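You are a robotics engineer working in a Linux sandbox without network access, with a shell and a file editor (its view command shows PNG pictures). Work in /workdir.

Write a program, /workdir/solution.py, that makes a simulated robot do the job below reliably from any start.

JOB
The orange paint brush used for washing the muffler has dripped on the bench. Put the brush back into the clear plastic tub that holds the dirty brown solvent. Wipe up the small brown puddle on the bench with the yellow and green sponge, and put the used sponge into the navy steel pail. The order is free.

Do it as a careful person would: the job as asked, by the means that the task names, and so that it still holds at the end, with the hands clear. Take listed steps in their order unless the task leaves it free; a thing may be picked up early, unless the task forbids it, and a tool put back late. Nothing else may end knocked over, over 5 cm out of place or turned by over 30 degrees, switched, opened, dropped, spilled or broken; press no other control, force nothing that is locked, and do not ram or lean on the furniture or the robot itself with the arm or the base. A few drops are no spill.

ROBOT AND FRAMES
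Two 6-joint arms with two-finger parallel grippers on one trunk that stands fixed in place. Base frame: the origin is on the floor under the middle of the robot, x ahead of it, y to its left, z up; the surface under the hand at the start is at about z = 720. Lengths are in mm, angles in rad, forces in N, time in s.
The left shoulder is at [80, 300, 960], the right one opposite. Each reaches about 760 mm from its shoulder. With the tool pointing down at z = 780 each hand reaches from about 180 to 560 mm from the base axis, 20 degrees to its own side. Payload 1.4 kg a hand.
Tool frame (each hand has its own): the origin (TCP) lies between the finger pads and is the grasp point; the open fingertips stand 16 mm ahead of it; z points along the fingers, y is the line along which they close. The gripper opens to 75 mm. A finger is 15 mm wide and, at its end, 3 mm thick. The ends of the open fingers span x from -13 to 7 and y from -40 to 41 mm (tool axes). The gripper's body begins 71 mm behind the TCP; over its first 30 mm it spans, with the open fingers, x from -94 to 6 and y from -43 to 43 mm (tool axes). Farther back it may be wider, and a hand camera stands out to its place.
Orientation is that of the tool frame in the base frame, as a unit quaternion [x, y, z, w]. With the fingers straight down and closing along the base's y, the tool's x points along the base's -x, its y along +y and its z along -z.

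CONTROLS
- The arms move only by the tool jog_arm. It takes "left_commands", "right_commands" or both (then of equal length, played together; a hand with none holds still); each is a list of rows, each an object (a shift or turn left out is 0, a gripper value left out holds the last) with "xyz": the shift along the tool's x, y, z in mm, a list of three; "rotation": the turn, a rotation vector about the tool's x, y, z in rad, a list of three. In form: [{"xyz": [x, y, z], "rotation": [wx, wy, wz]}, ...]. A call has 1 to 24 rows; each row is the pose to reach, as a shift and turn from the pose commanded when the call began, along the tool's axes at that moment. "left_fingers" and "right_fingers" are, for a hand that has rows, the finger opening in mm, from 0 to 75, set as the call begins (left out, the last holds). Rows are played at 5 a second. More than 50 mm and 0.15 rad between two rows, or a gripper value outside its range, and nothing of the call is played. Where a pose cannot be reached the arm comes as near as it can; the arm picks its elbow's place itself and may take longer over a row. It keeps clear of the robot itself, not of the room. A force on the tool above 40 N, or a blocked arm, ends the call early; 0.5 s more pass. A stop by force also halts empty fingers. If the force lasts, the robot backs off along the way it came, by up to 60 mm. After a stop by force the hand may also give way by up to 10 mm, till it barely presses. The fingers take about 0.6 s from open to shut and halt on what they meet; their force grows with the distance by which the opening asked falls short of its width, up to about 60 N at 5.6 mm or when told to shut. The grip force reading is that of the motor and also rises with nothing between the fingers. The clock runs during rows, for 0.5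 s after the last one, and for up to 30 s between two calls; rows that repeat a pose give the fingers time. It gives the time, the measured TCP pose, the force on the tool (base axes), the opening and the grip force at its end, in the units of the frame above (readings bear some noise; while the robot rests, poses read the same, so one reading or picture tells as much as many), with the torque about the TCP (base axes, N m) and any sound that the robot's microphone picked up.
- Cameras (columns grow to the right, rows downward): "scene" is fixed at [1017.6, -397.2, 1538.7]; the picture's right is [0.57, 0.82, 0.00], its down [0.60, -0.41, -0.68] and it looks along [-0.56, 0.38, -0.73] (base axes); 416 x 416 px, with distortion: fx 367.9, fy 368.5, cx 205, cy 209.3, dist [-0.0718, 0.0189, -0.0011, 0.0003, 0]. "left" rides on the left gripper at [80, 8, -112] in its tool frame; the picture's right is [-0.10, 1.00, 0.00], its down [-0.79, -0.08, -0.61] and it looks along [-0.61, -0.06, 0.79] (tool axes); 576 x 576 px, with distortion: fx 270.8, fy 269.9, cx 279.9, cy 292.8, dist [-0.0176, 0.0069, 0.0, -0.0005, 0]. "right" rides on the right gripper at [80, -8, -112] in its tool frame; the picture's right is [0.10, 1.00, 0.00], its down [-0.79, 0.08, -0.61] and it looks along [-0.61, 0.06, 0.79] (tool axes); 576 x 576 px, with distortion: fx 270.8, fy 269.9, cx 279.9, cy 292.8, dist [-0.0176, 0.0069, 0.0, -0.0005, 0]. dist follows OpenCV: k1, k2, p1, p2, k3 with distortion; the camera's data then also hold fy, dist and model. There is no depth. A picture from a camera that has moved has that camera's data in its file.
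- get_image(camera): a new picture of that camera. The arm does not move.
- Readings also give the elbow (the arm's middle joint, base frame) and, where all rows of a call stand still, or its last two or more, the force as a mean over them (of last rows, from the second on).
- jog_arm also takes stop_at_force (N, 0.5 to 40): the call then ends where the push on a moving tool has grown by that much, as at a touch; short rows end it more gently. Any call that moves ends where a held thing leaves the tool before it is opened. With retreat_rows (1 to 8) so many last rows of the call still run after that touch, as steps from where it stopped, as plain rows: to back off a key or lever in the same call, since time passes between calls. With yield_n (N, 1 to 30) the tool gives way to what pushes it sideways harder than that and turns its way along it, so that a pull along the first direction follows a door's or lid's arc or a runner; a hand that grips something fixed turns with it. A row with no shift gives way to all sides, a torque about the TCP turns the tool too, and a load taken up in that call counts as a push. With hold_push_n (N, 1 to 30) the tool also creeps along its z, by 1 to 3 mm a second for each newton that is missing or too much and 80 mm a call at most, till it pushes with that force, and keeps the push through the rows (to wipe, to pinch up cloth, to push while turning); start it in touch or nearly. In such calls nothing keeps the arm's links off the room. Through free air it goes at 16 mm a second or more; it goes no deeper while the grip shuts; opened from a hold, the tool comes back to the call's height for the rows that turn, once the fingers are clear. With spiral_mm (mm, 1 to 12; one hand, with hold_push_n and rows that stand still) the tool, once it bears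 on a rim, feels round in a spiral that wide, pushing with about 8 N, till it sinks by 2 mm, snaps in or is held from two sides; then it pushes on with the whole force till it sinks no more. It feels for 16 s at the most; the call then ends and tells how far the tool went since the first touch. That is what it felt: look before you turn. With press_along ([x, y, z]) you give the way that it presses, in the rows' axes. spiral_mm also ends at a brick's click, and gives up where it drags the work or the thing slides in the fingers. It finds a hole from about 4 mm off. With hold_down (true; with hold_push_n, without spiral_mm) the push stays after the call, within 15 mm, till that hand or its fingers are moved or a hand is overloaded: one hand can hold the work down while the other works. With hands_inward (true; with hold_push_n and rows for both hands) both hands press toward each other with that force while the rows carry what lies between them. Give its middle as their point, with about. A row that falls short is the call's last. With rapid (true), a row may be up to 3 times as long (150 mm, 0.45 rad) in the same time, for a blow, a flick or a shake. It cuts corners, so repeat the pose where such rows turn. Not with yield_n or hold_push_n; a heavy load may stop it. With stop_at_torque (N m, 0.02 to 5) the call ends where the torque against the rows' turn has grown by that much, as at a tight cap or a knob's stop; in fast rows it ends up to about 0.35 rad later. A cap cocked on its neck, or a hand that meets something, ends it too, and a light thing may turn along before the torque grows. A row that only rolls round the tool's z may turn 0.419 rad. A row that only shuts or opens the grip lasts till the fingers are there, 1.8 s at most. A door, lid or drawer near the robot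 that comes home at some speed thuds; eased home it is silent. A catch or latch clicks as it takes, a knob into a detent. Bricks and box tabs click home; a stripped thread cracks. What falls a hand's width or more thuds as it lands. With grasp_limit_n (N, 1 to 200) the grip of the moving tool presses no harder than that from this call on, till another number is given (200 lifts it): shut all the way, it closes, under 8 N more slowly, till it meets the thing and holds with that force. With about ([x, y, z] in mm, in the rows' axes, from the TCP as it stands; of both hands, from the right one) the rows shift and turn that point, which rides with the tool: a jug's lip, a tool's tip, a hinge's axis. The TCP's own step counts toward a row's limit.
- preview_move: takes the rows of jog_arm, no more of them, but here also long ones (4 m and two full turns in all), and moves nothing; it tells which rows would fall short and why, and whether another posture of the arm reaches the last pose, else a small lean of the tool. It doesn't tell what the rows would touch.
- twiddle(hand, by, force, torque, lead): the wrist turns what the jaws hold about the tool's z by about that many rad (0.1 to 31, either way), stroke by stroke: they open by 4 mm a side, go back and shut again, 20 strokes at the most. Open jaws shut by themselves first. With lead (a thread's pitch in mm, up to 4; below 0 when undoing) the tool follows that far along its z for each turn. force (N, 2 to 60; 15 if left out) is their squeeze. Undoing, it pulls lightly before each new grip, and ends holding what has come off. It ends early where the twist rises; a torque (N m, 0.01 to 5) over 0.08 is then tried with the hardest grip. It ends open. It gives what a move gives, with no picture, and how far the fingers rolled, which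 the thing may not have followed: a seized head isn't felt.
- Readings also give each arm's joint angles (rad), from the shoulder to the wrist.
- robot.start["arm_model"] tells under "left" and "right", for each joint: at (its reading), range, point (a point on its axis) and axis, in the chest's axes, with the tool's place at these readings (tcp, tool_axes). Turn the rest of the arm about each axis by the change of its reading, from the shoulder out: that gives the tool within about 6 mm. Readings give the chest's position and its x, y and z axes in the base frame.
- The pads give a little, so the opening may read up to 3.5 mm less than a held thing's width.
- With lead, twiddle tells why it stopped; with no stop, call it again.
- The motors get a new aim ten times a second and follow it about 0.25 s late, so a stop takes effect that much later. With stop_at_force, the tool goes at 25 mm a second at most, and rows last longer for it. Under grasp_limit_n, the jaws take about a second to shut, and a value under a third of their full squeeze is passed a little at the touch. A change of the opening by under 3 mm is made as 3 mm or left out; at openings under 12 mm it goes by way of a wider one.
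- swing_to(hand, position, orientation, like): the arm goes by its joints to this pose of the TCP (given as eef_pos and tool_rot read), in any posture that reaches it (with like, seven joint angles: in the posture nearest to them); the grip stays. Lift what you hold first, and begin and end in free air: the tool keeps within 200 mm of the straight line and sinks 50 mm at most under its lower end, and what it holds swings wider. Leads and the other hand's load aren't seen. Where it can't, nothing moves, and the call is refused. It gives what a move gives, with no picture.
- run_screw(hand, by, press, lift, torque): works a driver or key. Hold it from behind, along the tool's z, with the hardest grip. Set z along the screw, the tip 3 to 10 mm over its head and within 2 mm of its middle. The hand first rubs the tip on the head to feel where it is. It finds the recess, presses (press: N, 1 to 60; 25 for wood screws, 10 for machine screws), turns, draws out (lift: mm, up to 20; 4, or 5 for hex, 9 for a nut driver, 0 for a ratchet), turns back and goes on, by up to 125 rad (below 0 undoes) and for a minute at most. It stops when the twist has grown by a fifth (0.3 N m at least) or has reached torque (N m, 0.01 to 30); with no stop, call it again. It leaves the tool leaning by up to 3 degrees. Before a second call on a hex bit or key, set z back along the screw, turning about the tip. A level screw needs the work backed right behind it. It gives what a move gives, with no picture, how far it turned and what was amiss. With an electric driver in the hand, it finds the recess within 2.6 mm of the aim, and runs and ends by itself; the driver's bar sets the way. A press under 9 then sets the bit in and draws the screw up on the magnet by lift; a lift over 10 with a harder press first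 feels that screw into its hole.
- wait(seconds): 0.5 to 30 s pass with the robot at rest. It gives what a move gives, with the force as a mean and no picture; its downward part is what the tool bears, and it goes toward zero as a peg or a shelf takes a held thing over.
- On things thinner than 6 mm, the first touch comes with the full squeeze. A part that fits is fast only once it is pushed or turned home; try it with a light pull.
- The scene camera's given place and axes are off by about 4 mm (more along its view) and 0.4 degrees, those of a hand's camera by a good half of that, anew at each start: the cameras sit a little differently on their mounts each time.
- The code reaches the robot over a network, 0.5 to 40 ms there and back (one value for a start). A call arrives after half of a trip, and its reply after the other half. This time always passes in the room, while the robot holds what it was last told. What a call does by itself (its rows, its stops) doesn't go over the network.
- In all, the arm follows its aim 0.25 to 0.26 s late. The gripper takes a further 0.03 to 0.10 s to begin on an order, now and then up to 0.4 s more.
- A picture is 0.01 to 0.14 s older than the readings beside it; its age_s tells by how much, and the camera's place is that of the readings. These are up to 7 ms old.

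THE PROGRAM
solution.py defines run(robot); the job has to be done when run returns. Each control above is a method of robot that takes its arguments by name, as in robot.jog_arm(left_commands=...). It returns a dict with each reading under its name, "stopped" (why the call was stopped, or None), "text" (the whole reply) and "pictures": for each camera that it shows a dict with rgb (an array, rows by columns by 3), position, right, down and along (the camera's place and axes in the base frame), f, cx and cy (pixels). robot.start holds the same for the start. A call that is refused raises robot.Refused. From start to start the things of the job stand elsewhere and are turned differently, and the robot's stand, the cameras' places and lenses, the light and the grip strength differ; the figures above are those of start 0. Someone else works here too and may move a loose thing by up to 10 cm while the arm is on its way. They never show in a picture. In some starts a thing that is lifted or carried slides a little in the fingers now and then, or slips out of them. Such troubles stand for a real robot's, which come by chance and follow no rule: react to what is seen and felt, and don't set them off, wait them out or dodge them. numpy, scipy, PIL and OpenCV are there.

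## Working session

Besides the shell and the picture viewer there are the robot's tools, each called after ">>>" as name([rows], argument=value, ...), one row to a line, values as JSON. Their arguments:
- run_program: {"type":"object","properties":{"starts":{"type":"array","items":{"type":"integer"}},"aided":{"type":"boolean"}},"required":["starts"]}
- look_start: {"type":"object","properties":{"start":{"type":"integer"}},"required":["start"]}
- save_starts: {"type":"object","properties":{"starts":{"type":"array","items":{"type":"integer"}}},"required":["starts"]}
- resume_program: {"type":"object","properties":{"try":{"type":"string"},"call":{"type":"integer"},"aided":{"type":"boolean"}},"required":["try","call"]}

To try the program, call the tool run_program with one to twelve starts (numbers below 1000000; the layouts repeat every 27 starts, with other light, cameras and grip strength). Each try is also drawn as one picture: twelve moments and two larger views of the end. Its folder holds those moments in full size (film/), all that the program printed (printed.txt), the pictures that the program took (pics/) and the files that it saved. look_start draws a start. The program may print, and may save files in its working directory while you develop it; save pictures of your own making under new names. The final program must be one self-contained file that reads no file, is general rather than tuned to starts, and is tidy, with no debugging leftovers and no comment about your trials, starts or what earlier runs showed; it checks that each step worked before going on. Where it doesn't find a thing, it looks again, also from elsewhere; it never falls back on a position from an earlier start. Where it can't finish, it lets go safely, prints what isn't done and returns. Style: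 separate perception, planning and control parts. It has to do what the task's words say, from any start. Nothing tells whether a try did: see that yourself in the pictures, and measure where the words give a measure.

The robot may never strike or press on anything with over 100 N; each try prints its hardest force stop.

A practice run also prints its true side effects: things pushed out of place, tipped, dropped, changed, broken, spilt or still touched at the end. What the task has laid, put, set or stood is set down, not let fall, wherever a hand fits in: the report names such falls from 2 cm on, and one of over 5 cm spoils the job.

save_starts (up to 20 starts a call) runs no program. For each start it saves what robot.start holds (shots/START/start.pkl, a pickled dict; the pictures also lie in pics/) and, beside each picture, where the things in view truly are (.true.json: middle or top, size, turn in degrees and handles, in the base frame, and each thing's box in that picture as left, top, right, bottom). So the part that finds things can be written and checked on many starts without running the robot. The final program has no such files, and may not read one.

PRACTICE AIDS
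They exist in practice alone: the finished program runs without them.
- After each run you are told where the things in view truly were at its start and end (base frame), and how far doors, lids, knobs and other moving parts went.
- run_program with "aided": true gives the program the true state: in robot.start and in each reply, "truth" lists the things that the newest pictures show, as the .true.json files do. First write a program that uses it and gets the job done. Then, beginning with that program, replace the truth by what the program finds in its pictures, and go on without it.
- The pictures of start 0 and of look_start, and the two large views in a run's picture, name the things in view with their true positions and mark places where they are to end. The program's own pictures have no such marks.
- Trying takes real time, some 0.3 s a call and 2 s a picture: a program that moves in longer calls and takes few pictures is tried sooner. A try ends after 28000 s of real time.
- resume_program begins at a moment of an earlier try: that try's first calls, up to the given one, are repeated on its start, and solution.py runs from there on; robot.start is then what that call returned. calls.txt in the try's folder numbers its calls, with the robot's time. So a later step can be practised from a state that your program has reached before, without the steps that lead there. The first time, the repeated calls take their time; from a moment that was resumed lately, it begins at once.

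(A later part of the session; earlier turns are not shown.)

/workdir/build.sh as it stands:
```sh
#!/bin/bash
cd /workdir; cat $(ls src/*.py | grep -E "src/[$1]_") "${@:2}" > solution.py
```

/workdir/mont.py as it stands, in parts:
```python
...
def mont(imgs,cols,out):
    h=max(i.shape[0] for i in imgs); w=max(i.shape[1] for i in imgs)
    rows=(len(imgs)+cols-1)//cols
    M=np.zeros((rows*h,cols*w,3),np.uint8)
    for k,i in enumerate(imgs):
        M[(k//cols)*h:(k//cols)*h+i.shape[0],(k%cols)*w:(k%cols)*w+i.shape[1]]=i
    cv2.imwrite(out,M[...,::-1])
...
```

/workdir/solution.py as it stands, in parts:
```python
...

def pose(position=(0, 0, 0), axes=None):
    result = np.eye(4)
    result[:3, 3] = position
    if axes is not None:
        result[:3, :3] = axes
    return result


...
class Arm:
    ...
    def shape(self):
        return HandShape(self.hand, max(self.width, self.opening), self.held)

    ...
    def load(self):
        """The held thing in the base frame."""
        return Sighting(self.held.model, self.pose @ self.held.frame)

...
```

```bash
cd /workdir && cat dev/fake.py; grep "^130\|^154" /tmp/fk.out /tmp/fk_old.out
```

```text
# offline stand-in world for the job logic: python3 dev/fake.py FIRST LAST [-v]
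import sys,os; sys.path.insert(0,'/workdir/dev')
_a=sys.argv[:]; exec(open('/workdir/dev/scenes.py').read()); exec(load('fgh'))
VERB='-v' in _a
class W: pass
def log(*a):
    W.log.append(' '.join(map(str,a)))
    if VERB: print(*a,flush=True)
class Robot:
    class Refused(Exception): pass
    def __init__(s):
        s.start={}
        for h in HANDS: s.start.update({h+'_eef_pos':[397.4,300*SIDE[h],884.5],h+'_tool_rot':[0,1,0,0],h+'_width':75.})
def gap(n,frame):
    m=MODELS[n][0]; S=Scene(); S.things={k:t for k,t in W.things.items() if k!=n}
    if n=='pail': b=np.c_[Pail.RING*PAIL_RADIUS+UP*15,np.zeros(60)]
    else: b=box_balls(-m.size/2*(1,1,0),m.size/2*(1,1,0)+(0,0,1),15)
    b=moved(frame,b); return clearance(b,S.obstacles()[1:]),W.bench.margin(b).min(),np.min(np.linalg.norm(b[:,None,:2]-W.puddle0[::20],axis=2))
def disturb(n):
    t=W.things[n]
    for _ in range(200):
        f=shifted(t.frame,heading(W.rng.uniform(0,7))*W.rng.uniform(50,100))@pose(axes=turn('z',W.rng.normal(0,.05))); g=gap(n,f)
        if g[0]>15 and g[1]>5 and g[2]>10 and f[0,3]<max(t.place[0]+15,{'pail':780,'sponge':690,'tub':560,'brush':560}[n]):
            log('MOVED',n,t.place[:2],f[:2,3]); W.things[n]=Sighting(t.model,f); W.home[n]=f[:3,3]; return
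def play(A,poses,**o):
    for i,t in enumerate(poses):
        j,b=solve_joints(A.hand,t); W.spare=min(W.spare,-b)
        if b>0 or np.any(j<JOINT_LOW) or np.any(j>JOINT_HIGH):
            who=[f.name for f in traceback.extract_stack()[-6:-1]]; W.limits.add(who[-3]+'>'+who[-2]+' %.0f'%max(b,np.degrees(max((JOINT_LOW-j).max(),(j-JOINT_HIGH).max()))))
    A.command=poses[-1]; r=dict(A.reading); r[A.hand+'_eef_pos']=poses[-1][:3,3]; r[A.hand+'_tool_rot']=Rotation.from_matrix(poses[-1][:3,:3]).as_quat()
    w=o.get(A.hand+'_fingers')
    if w is not None:
        gripping='grip' in [f.name for f in traceback.extract_stack()[-4:]]; w0=w
        if gripping and A.held is not None: w=A.width
        elif gripping:
            for n,x in (('sponge',44.),('brush',15.)):
                if n in W.things and np.linalg.norm(W.things[n].place-poses[-1][:3,3])<60: w=x
        r[A.hand+'_width']=w; r[A.hand+'_grip_force']=6.*(w>w0)
    A.reading=r; W.calls+=1
import traceback
Arm.play=play
class FakeView:
    def __init__(s,c): s.camera=c; s.found={}
class FakeLookout:
    def __init__(s,scene,arms): s.scene,s.arms,s.views=scene,arms,[]
    def look(s,c):
        v=FakeView(c); W.pics+=1
        if W.pending and W.pending[0]==W.doing and W.rng.random()<.6: disturb(W.pending[0]); W.pending=None
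        for n,t in W.things.items():
            if n not in s.scene.away and t.on_bench:
                f=Sighting(t.model,t.frame@twist(np.r_[W.rng.normal(0,1,2),0,0,0,W.rng.normal(0,.01)]),error=2.)
                if s.scene.note(f): v.found[n]=f
        return v
    def sights(s,n,h): return n in s.look(h).found
    def drift(s,h): return np.r_[W.rng.normal(0,2.5,2),0]
    def review(s): pass
def winit(s,robot):
    s.calibration=Calibration({}); s.arms={h:Arm(robot,h,s.calibration) for h in HANDS}; s.scene=Scene(); s.lookout=FakeLookout(s.scene,s.arms); s.lookout.look('scene')
Worker.__init__=winit
BenchOutline.__init__=lambda s,c:setattr(s,'sides',W.bench.sides)
find_puddle=lambda *a:W.puddle0
puddle_remains=lambda *a:W.puddle if len(W.puddle)>12 else W.puddle[:0]
find_anyhow=lambda n,v,st=():W.things.get(n)
sponge_in_pail=lambda v,p:W.binned
def wrapm(name,after=None):
    f=getattr(Worker,name)
    def g(s,*a):
        log('>>',name,*[x for x in a if isinstance(x,str)]); W.skill=name; W.count[name]=W.count.get(name,0)+1
        try: r=f(s,*a)
        except Setback as e: log('   Setback',e); W.sb.append(str(e)); raise
        if after: after(s,r,*a)
        return r
    setattr(Worker,name,g)
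def after_take(s,arm,name,plan):
    W.things.pop(name); f=arm.held.frame; lean=np.degrees(np.arcsin(f[2,0]))
    tilt=np.radians(W.rng.uniform(-1,5) if name=='brush' and lean>3 else W.rng.normal(0,1.5))
    arm.held=Sighting(arm.held.model,twist(np.r_[W.rng.normal(0,2.5),0,W.rng.normal(0,1.5),0,tilt,0])@f)
    log('   held',arm.hand,arm.held.frame[:3,3],'%.0f'%lean,'spare %.0f'%-solve_joints(arm.hand,arm.aim)[1])
def after_wipe(s,r,arm,plan): W.puddle=plan.left; log('   share %.2f'%plan.share,len(plan.left))
def after_lean(s,r,arm): W.things['brush']=s.scene.things['brush']
def after_lower(s,r,arm): W.binned=True
wrapm('take',after_take); wrapm('wipe',after_wipe); wrapm('lean_brush',after_lean); wrapm('lower_sponge',after_lower)
for n in ('lay','drag_sponge','move_pail'): wrapm(n)
_ci=Worker.close_in
def ci(s,name,plan):
    W.doing=name
    try:
        r=_ci(s,name,plan); log('   at',name,r[0].hand,s.scene.things[name].place[:2],'cost %.1f'%r[1].cost)
        if W.skill=='lower_sponge': W.fall=r[1].cost
        return r
    finally: W.doing=None
Worker.close_in=ci
_ex=Worker.expect
def ex(s,t):
    _ex(s,t); n=t.model.name; sd,sa={'lay':(3,.03),'drag_sponge':(8,.1),'move_pail':(6,.02)}.get(W.skill,(3,.03))
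    for _ in range(30):
        f=s.scene.things[n].frame@twist(np.r_[W.rng.normal(0,sd,2),0,0,0,W.rng.normal(0,sa)])
        if gap(n,f)[0]>0: break
    W.things[n]=Sighting(t.model,f); log('   now',n,f[:2,3],'%.0f'%np.degrees(yaw_of(f)))
Worker.expect=ex
_print=print
GAP,PGAP=34,20
for seed in range(int(_a[1]),int(_a[2])+1):
    S=scene_of(108+seed%27); W.rng=np.random.default_rng(seed); W.log=[]; W.bench=S.bench; W.puddle=W.puddle0=S.puddle
    off=np.r_[W.rng.normal(0,5,2),0]; W.puddle=W.puddle0=S.puddle+off[:2]
    W.things={n:Sighting(t.model,shifted(t.frame,off)) for n,t in S.things.items()}; W.home={'pail':W.things['pail'].place}
    if seed>=1000:
        o=S.puddle.mean(0)-(482,34); R=W.rng
        box={'pail':(575,740,-205,-95),'tub':(385,545,175,270),'sponge':(540,660,0,220),'brush':(340,540,-320,-50)}
        while True:
            W.things={}; good=True
            for n,b in box.items():
                f=flat_pose(R.uniform(*b[:2])+o[0],R.uniform(*b[2:])+o[1],R.uniform(0,2*np.pi),MODELS[n][0].rest); g=gap(n,f)
                if g[0]<GAP or n=='brush' and g[1]<-10 or g[2]<PGAP or n=='sponge' and np.linalg.norm((f[:3,3]-arm_base('left'))[:2])>690: good=False; break
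                W.things[n]=Sighting(MODELS[n][0],f)
            if good: break
        W.home={'pail':W.things['pail'].place}
        W.desc=' '.join('%s%s%.0f'%(n[0],t.place[:2],np.degrees(yaw_of(t.frame))) for n,t in W.things.items())
    if '-g' in _a: print(seed,[(n,np.round(gap(n,t.frame)).tolist()) for n,t in W.things.items()]); continue
    W.calls=W.pics=0; W.binned=False; W.doing=W.skill=None; W.count={}; W.sb=[]; W.spare=99; W.limits=set(); W.fall=-1
    kind=[None,'sponge','tub','pail','brush'][seed//27%5] if seed<1000 else [None,'pail','brush'][seed//27%3]; W.pending=kind and [kind]; t0=time.time(); out=[]
    print=lambda *a,**k:(out.append(a[0]) if a and str(a[0]).startswith('Not done') else _print(*a,**k))
    try: run(Robot())
    except Exception: out.append('CRASH '+traceback.format_exc()[-400:])
    print=_print
    mv=[l for l in W.log if l.startswith('MOVED')]
    print(seed,'L%d'%(seed%27),'FAIL' if out else 'ok',' '.join('%s%d'%(k[:4],v) for k,v in W.count.items()),'fall %.0f'%W.fall,'pail off %.0f'%np.linalg.norm(W.things['pail'].place-W.home['pail']),'%.0fs'%(time.time()-t0),*mv,sorted(set(W.sb)) or '',W.limits or '',*out,W.desc if out and seed>=1000 else '',flush=True)
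/tmp/fk.out:130 L22 ok take5 lay3 lean1 wipe2 move2 lowe1 fall 7 pail off 10 9s MOVED brush [379. -60.] [ 439. -138.]   
/tmp/fk.out:154 L19 ok take4 lay2 lean1 wipe1 move2 lowe1 fall 8 pail off 8 2s   
/tmp/fk_old.out:130 L22 ok take4 lay2 lean1 wipe1 move2 lowe1 fall 7 pail off 5 4s MOVED brush [379. -60.] [ 439. -138.]   
/tmp/fk_old.out:154 L19 ok take3 lean1 wipe1 lay1 move2 lowe1 fall 6 pail off 3 2s   
```

```bash
cd /workdir && ./build.sh a-h dev/dbg.py; python -c "import solution"
```

```text
(no output)
```

>>> run_program(starts=[108024,135024,81013,81015,81016,81017,81019,81022,108000,108002,108023,108004])

```text
start 108024: the program ran to its end; ended at 261 s after 165 calls; force stops 0; side effects: none; picture: runs/045_start108024/film.png
truly, at the start (base frame, mm): orange paint brush middle [281.0, -92.0, 726.0], turned -91.0 degrees; clear plastic tub middle [345.0, 199.0, 749.0], turned -123.0 degrees; sponge middle [547.0, 123.0, 736.0]; navy steel pail middle [649.0, -183.0, 795.0], turned 153.0 degrees; chrome heat shield middle [675.0, 185.0, 728.0], turned -76.0 degrees; exhaust paint lid middle [675.0, 55.0, 722.0], turned -90.0 degrees
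truly, at the end (base frame, mm): orange paint brush middle [332.0, 211.0, 760.0], turned -32.0 degrees; clear plastic tub middle [345.0, 199.0, 749.0], turned -123.0 degrees; sponge middle [623.0, -180.0, 740.0]; navy steel pail middle [647.0, -185.0, 795.0], turned 159.0 degrees; chrome heat shield middle [675.0, 185.0, 728.0], turned -76.0 degrees
t261 real1660 pics46

start 135024: the program ran to its end; ended at 265 s after 168 calls; force stops 0; side effects: none; picture: runs/045_start135024/film.png
truly, at the start (base frame, mm): orange paint brush middle [281.0, -92.0, 726.0], turned -91.0 degrees; clear plastic tub middle [345.0, 199.0, 749.0], turned -123.0 degrees; sponge middle [547.0, 123.0, 736.0]; navy steel pail middle [649.0, -183.0, 795.0], turned 153.0 degrees; chrome heat shield middle [675.0, 185.0, 728.0], turned -76.0 degrees; exhaust paint lid middle [675.0, 55.0, 722.0], turned -90.0 degrees
truly, at the end (base frame, mm): orange paint brush middle [330.0, 210.0, 760.0], turned -33.0 degrees; clear plastic tub middle [345.0, 199.0, 749.0], turned -123.0 degrees; sponge middle [630.0, -166.0, 740.0]; navy steel pail middle [647.0, -184.0, 795.0], turned 159.0 degrees
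t265 real1800 pics47

start 81013: the program ran to its end; ended at 362 s after 259 calls; force stops 0; side effects: none; picture: runs/045_start81013/film.png
truly, at the start (base frame, mm): orange paint brush middle [427.0, -370.0, 726.0], turned 125.0 degrees; clear plastic tub middle [482.0, 181.0, 749.0], turned -19.0 degrees; sponge middle [620.0, 121.0, 736.0]; navy steel pail middle [662.0, -205.0, 795.0], turned -20.0 degrees; chrome heat shield middle [725.0, 185.0, 728.0], turned -76.0 degrees; exhaust paint lid middle [725.0, 55.0, 722.0], turned -90.0 degrees
truly, at the end (base frame, mm): orange paint brush middle [477.0, 163.0, 760.0], turned 69.0 degrees; clear plastic tub middle [482.0, 181.0, 749.0], turned -19.0 degrees; sponge middle [640.0, -194.0, 740.0]; navy steel pail middle [660.0, -203.0, 795.0], turned -25.0 degrees
t362 real1814 pics84 [('STOP w0', 2), ('the brush has slipped out of the fingers', 2)]

start 81015: the program ran to its end; ended at 340 s after 234 calls; force stops 0; side effects: none; picture: runs/045_start81015/film.png
truly, at the start (base frame, mm): orange paint brush middle [472.0, -306.0, 726.0], turned 148.0 degrees; clear plastic tub middle [475.0, 232.0, 749.0], turned 143.0 degrees; sponge middle [623.0, 127.0, 736.0]; navy steel pail middle [729.0, -107.0, 795.0], turned 29.0 degrees; chrome heat shield middle [775.0, 235.0, 728.0], turned -76.0 degrees
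truly, at the end (base frame, mm): orange paint brush middle [459.0, 212.0, 762.0], turned 52.0 degrees; clear plastic tub middle [475.0, 232.0, 749.0], turned 143.0 degrees; sponge middle [692.0, -109.0, 740.0]; navy steel pail middle [712.0, -105.0, 795.0], turned 26.0 degrees
t340 real1962 pics71 [('STOP w0', 1), ('STOP w37', 1), ('STOP w38', 1), ('STOP w39', 1), ('the brush has slipped out of the fingers', 1)]

start 81016: the program ran to its end; ended at 296 s after 223 calls; force stops 0; side effects: none; picture: runs/045_start81016/film.png
truly, at the start (base frame, mm): orange paint brush middle [305.0, -137.0, 726.0], turned -91.0 degrees; clear plastic tub middle [353.0, 209.0, 749.0], turned 116.0 degrees; sponge middle [546.0, 131.0, 736.0]; navy steel pail middle [544.0, -184.0, 795.0], turned -173.0 degrees; chrome heat shield middle [675.0, 235.0, 728.0], turned -76.0 degrees; exhaust paint lid middle [675.0, 105.0, 722.0], turned -90.0 degrees; steel parts tray middle [810.0, 245.0, 734.0], turned -88.0 degrees
truly, at the end (base frame, mm): orange paint brush middle [334.0, 197.0, 761.0], turned 26.0 degrees; clear plastic tub middle [353.0, 209.0, 749.0], turned 116.0 degrees; sponge middle [521.0, -174.0, 740.0]; navy steel pail middle [544.0, -184.0, 795.0], turned -173.0 degrees; chrome heat shield middle [675.0, 235.0, 728.0], turned -76.0 degrees
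t296 real1681 pics80 [('STOP w0', 1), ('STOP w38', 1), ('the brush has slipped out of the fingers', 1)]

start 81017: the program ran to its end; ended at 358 s after 227 calls; force stops 0; side effects: none; picture: runs/045_start81017/film.png
truly, at the start (base frame, mm): orange paint brush middle [540.0, -145.0, 726.0], turned 82.0 degrees; clear plastic tub middle [386.0, 206.0, 749.0], turned 85.0 degrees; sponge middle [582.0, 138.0, 736.0]; navy steel pail middle [699.0, -118.0, 795.0], turned -101.0 degrees; chrome heat shield middle [725.0, 235.0, 728.0], turned -76.0 degrees; exhaust paint lid middle [725.0, 105.0, 722.0], turned -90.0 degrees
truly, at the end (base frame, mm): orange paint brush middle [362.0, 208.0, 761.0], turned -6.0 degrees; clear plastic tub middle [386.0, 206.0, 749.0], turned 85.0 degrees; sponge middle [670.0, -135.0, 740.0]; navy steel pail middle [693.0, -116.0, 795.0], turned -108.0 degrees
t358 real1861 pics66

start 81019: the program ran to its end; ended at 279 s after 193 calls; force stops 0; side effects: none; picture: runs/045_start81019/film.png
truly, at the start (base frame, mm): orange paint brush middle [392.0, -150.0, 726.0], turned 37.0 degrees; clear plastic tub middle [428.0, 193.0, 749.0], turned 84.0 degrees; sponge middle [627.0, 71.0, 736.0]; navy steel pail middle [653.0, -173.0, 795.0], turned 61.0 degrees; chrome heat shield middle [725.0, 235.0, 728.0], turned -76.0 degrees; exhaust paint lid middle [725.0, 105.0, 722.0], turned -90.0 degrees
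truly, at the end (base frame, mm): orange paint brush middle [411.0, 195.0, 760.0], turned -6.0 degrees; clear plastic tub middle [428.0, 193.0, 749.0], turned 84.0 degrees; sponge middle [634.0, -155.0, 740.0]; navy steel pail middle [651.0, -171.0, 795.0], turned 69.0 degrees
t279 real1541 pics60

start 81022: the program ran to its end; ended at 293 s after 180 calls; force stops 0; side effects: none; picture: runs/045_start81022/film.png
truly, at the start (base frame, mm): orange paint brush middle [373.0, -66.0, 726.0], turned -109.0 degrees; clear plastic tub middle [450.0, 243.0, 749.0], turned 166.0 degrees; sponge middle [618.0, 262.0, 736.0]; navy steel pail middle [674.0, -144.0, 795.0], turned -2.0 degrees; chrome heat shield middle [725.0, 285.0, 728.0], turned -76.0 degrees; exhaust paint lid middle [725.0, 155.0, 722.0], turned -90.0 degrees
truly, at the end (base frame, mm): orange paint brush middle [447.0, 221.0, 761.0], turned 76.0 degrees; clear plastic tub middle [450.0, 243.0, 749.0], turned 166.0 degrees; sponge middle [648.0, -143.0, 740.0]; navy steel pail middle [672.0, -150.0, 795.0], turned 3.0 degrees; chrome heat shield middle [725.0, 285.0, 728.0], turned -76.0 degrees
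t293 real2008 pics49

start 108000: the program ran to its end; ended at 274 s after 173 calls; force stops 0; side effects: none; picture: runs/045_start108000/film.png
truly, at the start (base frame, mm): orange paint brush middle [449.0, -155.0, 726.0], turned -38.0 degrees; clear plastic tub middle [409.0, 238.0, 749.0], turned 17.0 degrees; sponge middle [616.0, 162.0, 736.0]; navy steel pail middle [696.0, -130.0, 795.0], turned -110.0 degrees; chrome heat shield middle [725.0, 285.0, 728.0], turned -76.0 degrees; exhaust paint lid middle [725.0, 155.0, 722.0], turned -90.0 degrees
truly, at the end (base frame, mm): orange paint brush middle [407.0, 262.0, 761.0], turned -73.0 degrees; clear plastic tub middle [409.0, 238.0, 749.0], turned 17.0 degrees; sponge middle [689.0, -157.0, 740.0]; navy steel pail middle [694.0, -131.0, 795.0], turned -109.0 degrees
t274 real1691 pics52 [('STOP w39', 2)]

start 108002: the program ran to its end; ended at 306 s after 217 calls; force stops 0; side effects: none; picture: runs/045_start108002/film.png
truly, at the start (base frame, mm): orange paint brush middle [411.0, -172.0, 726.0], turned -146.0 degrees; clear plastic tub middle [526.0, 257.0, 749.0], turned 26.0 degrees; sponge middle [654.0, -6.0, 736.0]; navy steel pail middle [627.0, -194.0, 795.0], turned -4.0 degrees; chrome heat shield middle [725.0, 235.0, 728.0], turned -76.0 degrees; exhaust paint lid middle [725.0, 105.0, 722.0], turned -90.0 degrees
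truly, at the end (base frame, mm): orange paint brush middle [534.0, 242.0, 760.0], turned 115.0 degrees; clear plastic tub middle [526.0, 257.0, 749.0], turned 26.0 degrees; sponge middle [604.0, -177.0, 740.0]; navy steel pail middle [620.0, -197.0, 795.0], turned -1.0 degrees
t306 real1777 pics73

start 108023: the program ran to its end; ended at 332 s after 183 calls; force stops 0; side effects: none; picture: runs/045_start108023/film.png
truly, at the start (base frame, mm): orange paint brush middle [471.0, -197.0, 726.0], turned 57.0 degrees; clear plastic tub middle [482.0, 211.0, 749.0], turned -65.0 degrees; sponge middle [679.0, 8.0, 736.0]; navy steel pail middle [766.0, -256.0, 795.0], turned -80.0 degrees; chrome heat shield middle [775.0, 185.0, 728.0], turned -76.0 degrees
truly, at the end (base frame, mm): orange paint brush middle [467.0, 203.0, 759.0], turned 25.0 degrees; clear plastic tub middle [482.0, 211.0, 749.0], turned -65.0 degrees; sponge middle [736.0, -249.0, 740.0]; navy steel pail middle [757.0, -258.0, 795.0], turned -75.0 degrees
t332 real1874 pics49

start 108004: the program ran to its end; ended at 347 s after 193 calls; force stops 0; side effects: none; picture: runs/045_start108004/film.png
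truly, at the start (base frame, mm): orange paint brush middle [463.0, -213.0, 726.0], turned 127.0 degrees; clear plastic tub middle [511.0, 185.0, 749.0], turned 110.0 degrees; sponge middle [685.0, 56.0, 736.0]; navy steel pail middle [785.0, -157.0, 795.0], turned 175.0 degrees; chrome heat shield middle [775.0, 235.0, 728.0], turned -76.0 degrees
truly, at the end (base frame, mm): orange paint brush middle [488.0, 176.0, 761.0], turned 20.0 degrees; clear plastic tub middle [511.0, 185.0, 749.0], turned 110.0 degrees; sponge middle [760.0, -147.0, 740.0]; navy steel pail middle [775.0, -165.0, 795.0], turned 180.0 degrees
t347 real1866 pics51 [('STOP w39', 1)]
```

```bash
cd /workdir && cp -r src dev/src_045 && ls runs/045_start108024/film; grep -h "= puddle_remains" runs/04[345]*/log.txt | sort | uniq -c; cat dev/vrem.py | head -30
```

```text
00_0s.png
01_27s.png
02_50s.png
03_74s.png
04_91s.png
05_117s.png
06_142s.png
07_185s.png
08_200s.png
09_228s.png
10_243s.png
11_261s.png
     36   = puddle_remains 0
exec(open('/workdir/dev/runviews.py').read())
rows=[]
def col(b,c): 
    im=cv2.applyColorMap(np.clip((b+.05)/.35*255,0,255).astype(np.uint8),cv2.COLORMAP_TURBO); im[c==0]=0; return cv2.resize(im,(225,225),interpolation=cv2.INTER_NEAREST)
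for run in sys.argv[1:]:
    V=run_views(run); T=survey_things(V); P=puddle_of(V); sh=Sheet.around(P.mean(0),90.,2.)
    b,c=brown_stain(V[:9],sh,list(T.values())); place=np.zeros(b.shape,bool); place[tuple(np.clip(np.round(sh.to_cells(P)).astype(int),0,len(b)-1).T[::-1])]=1
    print(run,'before',np.percentile(b[place],[5,50,95])); row=[col(b,c)]
    for L,n in checks(run)[:6]:
        a,c=brown_stain([V[i] for i in L],sh,[T['tub'],T['pail']]); print('   ',L,n,'after',np.percentile(a[place&(c>0)],[5,50,95,100]).round(3)); row.append(col(a,c))
    while len(row)<7: row.append(row[0]*0)
    cv2.putText(row[0],run,(3,14),0,.5,(255,255,255),1); rows.append(np.hstack(row))
cv2.imwrite('/workdir/v/a.png',np.vstack(rows))
```

View /workdir/runs/045_start81015/film.png

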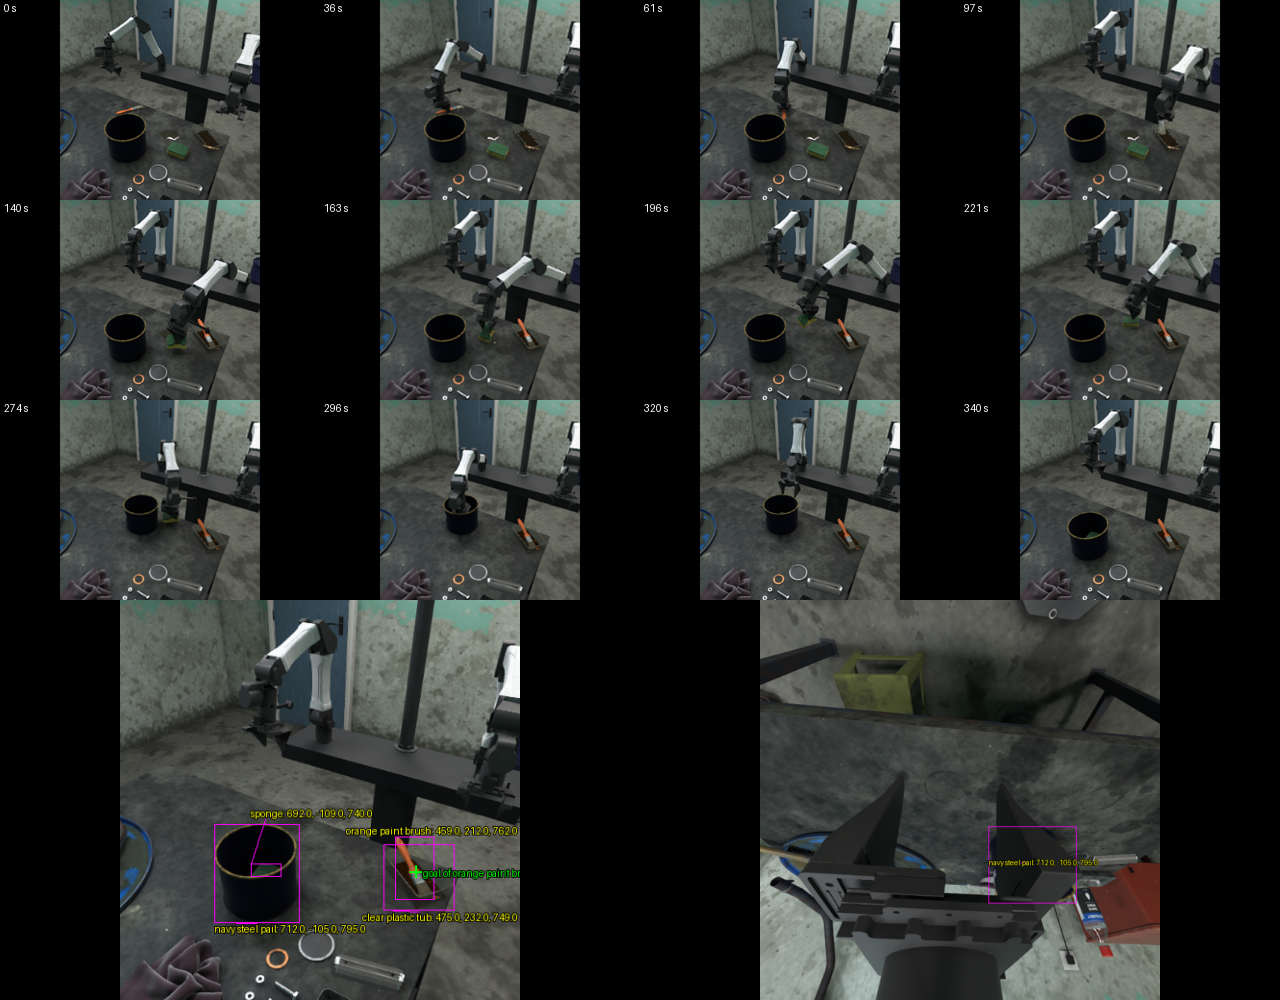

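```bash
cd /workdir && ./build.sh a-h && python -c "import solution" && wc -l solution.py && awk 'length>120' solution.py | wc -l; python dev/unused.py; grep -n "open(\|pickle\|truth\|aided\|import " solution.py; grep -n "#" solution.py | grep -v "=====" ; grep -n "print(" solution.py; md5sum solution.py
```

```text
2239 solution.py
0
6:import contextlib
7:import copy
8:import functools
9:import heapq
10:import itertools
11:import math
13:import cv2
14:import numpy as np
15:from scipy.spatial import ConvexHull
16:from scipy.spatial.transform import Rotation
19:# Geometry: poses, the arm's kinematics and the sizes of the things
181:# Perception: pictures and calibration
430:# Perception: finding the things by their colours and outlines
870:# Planning: the shapes of the hand and of the things, and routes clear of them
1073:# Planning: grasps, places to lay things, wiping strokes and moves of the pail
1546:# Control: the arms and the cameras
1772:# Control: skills made of looks and motions
2029:# The job
260:    def footprint(self, points):
342:        usable = view.sees(points) & (view.footprint(points) < 5.0)
384:        return points[:, :2], slide.transpose(0, 2, 1), view.footprint(points)
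726:        float(view.footprint(frame[:3, 3])) for view in views)
816:        usable = (view.sees(points) & (view.footprint(points) < 4.5) & (view.sample(colours.light, points) < 0.45)
2238:            print(f"Not done: {undone} ({trouble}).")
1fc718a7a8623c72d8ced4a5b15d31af  solution.py
Traceback (most recent call last):
  File "/workdir/dev/unused.py", line 2, in <module>
    src=open(sys.argv[1]).read(); T=ast.parse(src)
             ~~~~~~~~^^^
IndexError: list index out of range
```

>>> run_program(starts=[108001,108003,108005,108006,108007,108008,108009,108010,108011,108012,108013,108014])

```text
start 108001: the program ran to its end; ended at 332 s after 233 calls; force stops 0; side effects: none; picture: runs/046_start108001/film.png
truly, at the start (base frame, mm): orange paint brush middle [363.0, -188.0, 726.0], turned 158.0 degrees; clear plastic tub middle [406.0, 250.0, 749.0], turned -82.0 degrees; sponge middle [578.0, 42.0, 736.0]; navy steel pail middle [609.0, -158.0, 795.0], turned 126.0 degrees; chrome heat shield middle [675.0, 235.0, 728.0], turned -76.0 degrees; exhaust paint lid middle [675.0, 105.0, 722.0], turned -90.0 degrees; steel parts tray middle [810.0, 245.0, 734.0], turned -88.0 degrees
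truly, at the end (base frame, mm): orange paint brush middle [383.0, 247.0, 761.0], turned 11.0 degrees; clear plastic tub middle [406.0, 250.0, 749.0], turned -82.0 degrees; sponge middle [617.0, -80.0, 740.0]; navy steel pail middle [632.0, -98.0, 795.0], turned 121.0 degrees; chrome heat shield middle [675.0, 235.0, 728.0], turned -76.0 degrees

start 108003: the program ran to its end; ended at 288 s after 200 calls; force stops 0; side effects: none; picture: runs/046_start108003/film.png
truly, at the start (base frame, mm): orange paint brush middle [471.0, -221.0, 726.0], turned -15.0 degrees; clear plastic tub middle [529.0, 255.0, 749.0], turned 58.0 degrees; sponge middle [657.0, 58.0, 736.0]; navy steel pail middle [746.0, -108.0, 795.0], turned -172.0 degrees; chrome heat shield middle [775.0, 235.0, 728.0], turned -76.0 degrees
truly, at the end (base frame, mm): orange paint brush middle [512.0, 269.0, 761.0], turned -33.0 degrees; clear plastic tub middle [529.0, 255.0, 749.0], turned 57.0 degrees; sponge middle [716.0, -108.0, 740.0]; navy steel pail middle [734.0, -105.0, 795.0], turned -176.0 degrees

start 108005: the program ran to its end; ended at 311 s after 204 calls; force stops 0; side effects: none; picture: runs/046_start108005/film.png
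truly, at the start (base frame, mm): orange paint brush middle [425.0, -291.0, 726.0], turned 167.0 degrees; clear plastic tub middle [389.0, 253.0, 749.0], turned 134.0 degrees; sponge middle [612.0, 57.0, 736.0]; navy steel pail middle [642.0, -186.0, 795.0], turned -98.0 degrees; chrome heat shield middle [725.0, 235.0, 728.0], turned -76.0 degrees; exhaust paint lid middle [725.0, 105.0, 722.0], turned -90.0 degrees
truly, at the end (base frame, mm): orange paint brush middle [368.0, 245.0, 760.0], turned 45.0 degrees; clear plastic tub middle [389.0, 253.0, 749.0], turned 133.0 degrees; sponge middle [617.0, -180.0, 740.0]; navy steel pail middle [640.0, -184.0, 795.0], turned -92.0 degrees

start 108006: the program ran to its end; ended at 328 s after 211 calls; force stops 0; side effects: none; picture: runs/046_start108006/film.png
truly, at the start (base frame, mm): orange paint brush middle [386.0, -253.0, 726.0], turned 46.0 degrees; clear plastic tub middle [450.0, 240.0, 749.0], turned 33.0 degrees; sponge middle [608.0, 155.0, 736.0]; navy steel pail middle [685.0, -108.0, 795.0], turned -159.0 degrees; chrome heat shield middle [725.0, 235.0, 728.0], turned -76.0 degrees; exhaust paint lid middle [725.0, 105.0, 722.0], turned -90.0 degrees
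truly, at the end (base frame, mm): orange paint brush middle [444.0, 258.0, 760.0], turned -54.0 degrees; clear plastic tub middle [450.0, 240.0, 749.0], turned 33.0 degrees; sponge middle [661.0, -108.0, 740.0]; navy steel pail middle [685.0, -112.0, 795.0], turned -151.0 degrees

start 108007: the program ran to its end; ended at 247 s after 156 calls; force stops 0; side effects: none; picture: runs/046_start108007/film.png
truly, at the start (base frame, mm): orange paint brush middle [386.0, -115.0, 726.0], turned 1.0 degrees; clear plastic tub middle [462.0, 259.0, 749.0], turned -14.0 degrees; sponge middle [576.0, 59.0, 736.0]; navy steel pail middle [632.0, -188.0, 795.0], turned 51.0 degrees; chrome heat shield middle [675.0, 235.0, 728.0], turned -76.0 degrees; exhaust paint lid middle [675.0, 105.0, 722.0], turned -90.0 degrees; steel parts tray middle [810.0, 245.0, 734.0], turned -88.0 degrees
truly, at the end (base frame, mm): orange paint brush middle [458.0, 243.0, 759.0], turned 74.0 degrees; clear plastic tub middle [462.0, 259.0, 749.0], turned -14.0 degrees; sponge middle [605.0, -172.0, 740.0]; navy steel pail middle [628.0, -183.0, 795.0], turned 44.0 degrees; chrome heat shield middle [675.0, 235.0, 728.0], turned -76.0 degrees

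start 108008: the program ran to its end; ended at 366 s after 265 calls; force stops 0; side effects: none; picture: runs/046_start108008/film.png
truly, at the start (base frame, mm): orange paint brush middle [390.0, -185.0, 726.0], turned 122.0 degrees; clear plastic tub middle [414.0, 203.0, 749.0], turned -144.0 degrees; sponge middle [591.0, 74.0, 736.0]; navy steel pail middle [588.0, -176.0, 795.0], turned 77.0 degrees; chrome heat shield middle [725.0, 235.0, 728.0], turned -76.0 degrees; exhaust paint lid middle [725.0, 105.0, 722.0], turned -90.0 degrees
truly, at the end (base frame, mm): orange paint brush middle [401.0, 224.0, 761.0], turned -54.0 degrees; clear plastic tub middle [414.0, 203.0, 749.0], turned -144.0 degrees; sponge middle [573.0, -157.0, 740.0]; navy steel pail middle [593.0, -171.0, 795.0], turned 86.0 degrees

start 108009: the program ran to its end; ended at 320 s after 240 calls; force stops 0; side effects: none; picture: runs/046_start108009/film.png
truly, at the start (base frame, mm): orange paint brush middle [371.0, -296.0, 726.0], turned 116.0 degrees; clear plastic tub middle [406.0, 208.0, 749.0], turned 22.0 degrees; sponge middle [614.0, 64.0, 736.0]; navy steel pail middle [590.0, -191.0, 795.0], turned 63.0 degrees; chrome heat shield middle [725.0, 235.0, 728.0], turned -76.0 degrees; exhaust paint lid middle [725.0, 105.0, 722.0], turned -90.0 degrees
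truly, at the end (base frame, mm): orange paint brush middle [402.0, 229.0, 761.0], turned -66.0 degrees; clear plastic tub middle [406.0, 208.0, 749.0], turned 22.0 degrees; sponge middle [569.0, -173.0, 740.0]; navy steel pail middle [587.0, -196.0, 795.0], turned 68.0 degrees

start 108010: the program ran to its end; ended at 436 s after 260 calls; force stops 0; side effects: none; picture: runs/046_start108010/film.png
truly, at the start (base frame, mm): orange paint brush middle [471.0, -209.0, 726.0], turned -19.0 degrees; clear plastic tub middle [487.0, 195.0, 749.0], turned 14.0 degrees; sponge middle [669.0, 197.0, 736.0]; navy steel pail middle [740.0, -135.0, 795.0], turned 163.0 degrees; chrome heat shield middle [775.0, 235.0, 728.0], turned -76.0 degrees
truly, at the end (base frame, mm): orange paint brush middle [485.0, 210.0, 759.0], turned -77.0 degrees; clear plastic tub middle [487.0, 195.0, 749.0], turned 14.0 degrees; sponge middle [707.0, -125.0, 740.0]; navy steel pail middle [731.0, -137.0, 795.0], turned 159.0 degrees

start 108011: the program ran to its end; ended at 298 s after 219 calls; force stops 0; side effects: none; picture: runs/046_start108011/film.png
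truly, at the start (base frame, mm): orange paint brush middle [338.0, -131.0, 726.0], turned 66.0 degrees; clear plastic tub middle [414.0, 176.0, 749.0], turned 113.0 degrees; sponge middle [587.0, 83.0, 736.0]; navy steel pail middle [534.0, -155.0, 795.0], turned -108.0 degrees; chrome heat shield middle [675.0, 235.0, 728.0], turned -76.0 degrees; exhaust paint lid middle [675.0, 105.0, 722.0], turned -90.0 degrees; steel parts tray middle [810.0, 245.0, 734.0], turned -88.0 degrees
truly, at the end (base frame, mm): orange paint brush middle [397.0, 169.0, 760.0], turned 23.0 degrees; clear plastic tub middle [414.0, 176.0, 749.0], turned 113.0 degrees; sponge middle [509.0, -159.0, 740.0]; navy steel pail middle [535.0, -162.0, 795.0], turned -107.0 degrees; chrome heat shield middle [675.0, 235.0, 728.0], turned -76.0 degrees

start 108012: the program ran to its end; ended at 282 s after 181 calls; force stops 0; side effects: none; picture: runs/046_start108012/film.png
truly, at the start (base frame, mm): orange paint brush middle [422.0, -129.0, 726.0], turned -107.0 degrees; clear plastic tub middle [392.0, 266.0, 749.0], turned -17.0 degrees; sponge middle [525.0, 222.0, 736.0]; navy steel pail middle [688.0, -73.0, 795.0], turned -8.0 degrees; chrome heat shield middle [725.0, 285.0, 728.0], turned -76.0 degrees; exhaust paint lid middle [725.0, 155.0, 722.0], turned -90.0 degrees
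truly, at the end (base frame, mm): orange paint brush middle [387.0, 247.0, 760.0], turned 71.0 degrees; clear plastic tub middle [392.0, 266.0, 749.0], turned -17.0 degrees; sponge middle [663.0, -61.0, 740.0]; navy steel pail middle [684.0, -73.0, 795.0], turned -13.0 degrees

start 108013: the program ran to its end; ended at 299 s after 216 calls; force stops 0; side effects: none; picture: runs/046_start108013/film.png
truly, at the start (base frame, mm): orange paint brush middle [427.0, -370.0, 726.0], turned 125.0 degrees; clear plastic tub middle [482.0, 181.0, 749.0], turned -19.0 degrees; sponge middle [620.0, 121.0, 736.0]; navy steel pail middle [662.0, -205.0, 795.0], turned -20.0 degrees; chrome heat shield middle [725.0, 185.0, 728.0], turned -76.0 degrees; exhaust paint lid middle [725.0, 55.0, 722.0], turned -90.0 degrees
truly, at the end (base frame, mm): orange paint brush middle [473.0, 160.0, 761.0], turned 71.0 degrees; clear plastic tub middle [482.0, 181.0, 749.0], turned -19.0 degrees; sponge middle [632.0, -189.0, 740.0]; navy steel pail middle [657.0, -202.0, 795.0], turned -25.0 degrees

start 108014: the program ran to its end; ended at 338 s after 209 calls; force stops 0; side effects: none; picture: runs/046_start108014/film.png
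truly, at the start (base frame, mm): orange paint brush middle [411.0, -120.0, 726.0], turned 163.0 degrees; clear plastic tub middle [535.0, 270.0, 749.0], turned -99.0 degrees; sponge middle [635.0, 114.0, 736.0]; navy steel pail middle [661.0, -108.0, 795.0], turned 76.0 degrees; chrome heat shield middle [725.0, 285.0, 728.0], turned -76.0 degrees; exhaust paint lid middle [725.0, 155.0, 722.0], turned -90.0 degrees
truly, at the end (base frame, mm): orange paint brush middle [510.0, 276.0, 762.0], turned -10.0 degrees; clear plastic tub middle [535.0, 270.0, 749.0], turned -99.0 degrees; sponge middle [631.0, -100.0, 740.0]; navy steel pail middle [655.0, -106.0, 795.0], turned 73.0 degrees
```

```bash
cd /workdir && python dev/unused.py solution.py; cat runs/046*/printed.txt | head; for d in runs/046*; do echo $d $(grep -v "jog_arm$\|get_image$" $d/calls.txt | cut -c1-90 | tr '\n' ';'); done
cat > dev/vend.py <<'EOF'
import sys,glob,json,cv2,numpy as np
sys.path.insert(0,'/workdir'); from mont import mont
ims=[]
for d in sorted(glob.glob(f'/workdir/runs/{sys.argv[1]}_*')):
    fl=sorted(glob.glob(d+'/film/*')); J=json.load(open(d+'/pics/000_scene.json')); row=[]
    J=J.get('camera_data',J)
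    R=np.array([J['right'],J['down'],J['along']]); x,y=np.meshgrid(np.arange(260,860,2.3),np.arange(370,-300,-2.3),indexing='xy')
    P=(np.stack([x,y,np.full_like(x,720)],-1)-J['position'])@R.T
    uv=cv2.projectPoints(P.reshape(-1,3),np.zeros(3),np.zeros(3),np.array([[J['f'],0,J['cx']],[0,J.get('fy',J['f']),J['cy']],[0,0,1.]]),np.array(J.get('dist',[0]*5),float))[0].reshape(*x.shape,2).astype(np.float32)
    S=cv2.imread(d+'/pics/000_scene.png').shape
    for f in (fl[0],fl[-1]):
        im=cv2.imread(f)[...,::-1]; h,w=im.shape[:2]
        k=min(h/S[0],w/S[1]); im=cv2.remap(np.ascontiguousarray(im),(uv[...,0]*k+(w-S[1]*k)/2).astype(np.float32),(uv[...,1]*k+(h-S[0]*k)/2).astype(np.float32),cv2.INTER_CUBIC)
        im=(255*(im/255.)**.6).astype(np.uint8).copy(); cv2.putText(im,d.split('start')[-1]+' '+f.split('_')[-1][:-4],(3,13),0,.45,(255,255,0),1); ims.append(im)
mont(ims,6,'/workdir/v/a.png')
EOF
python dev/vend.py 046
```

```text
unused arg edged colours
unused arg support frame
long [] lines 2239
runs/046_start108001
runs/046_start108003
runs/046_start108005
runs/046_start108006
runs/046_start108007
runs/046_start108008
runs/046_start108009
runs/046_start108010
runs/046_start108011
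runs/046_start108012
runs/046_start108013
runs/046_start108014
```

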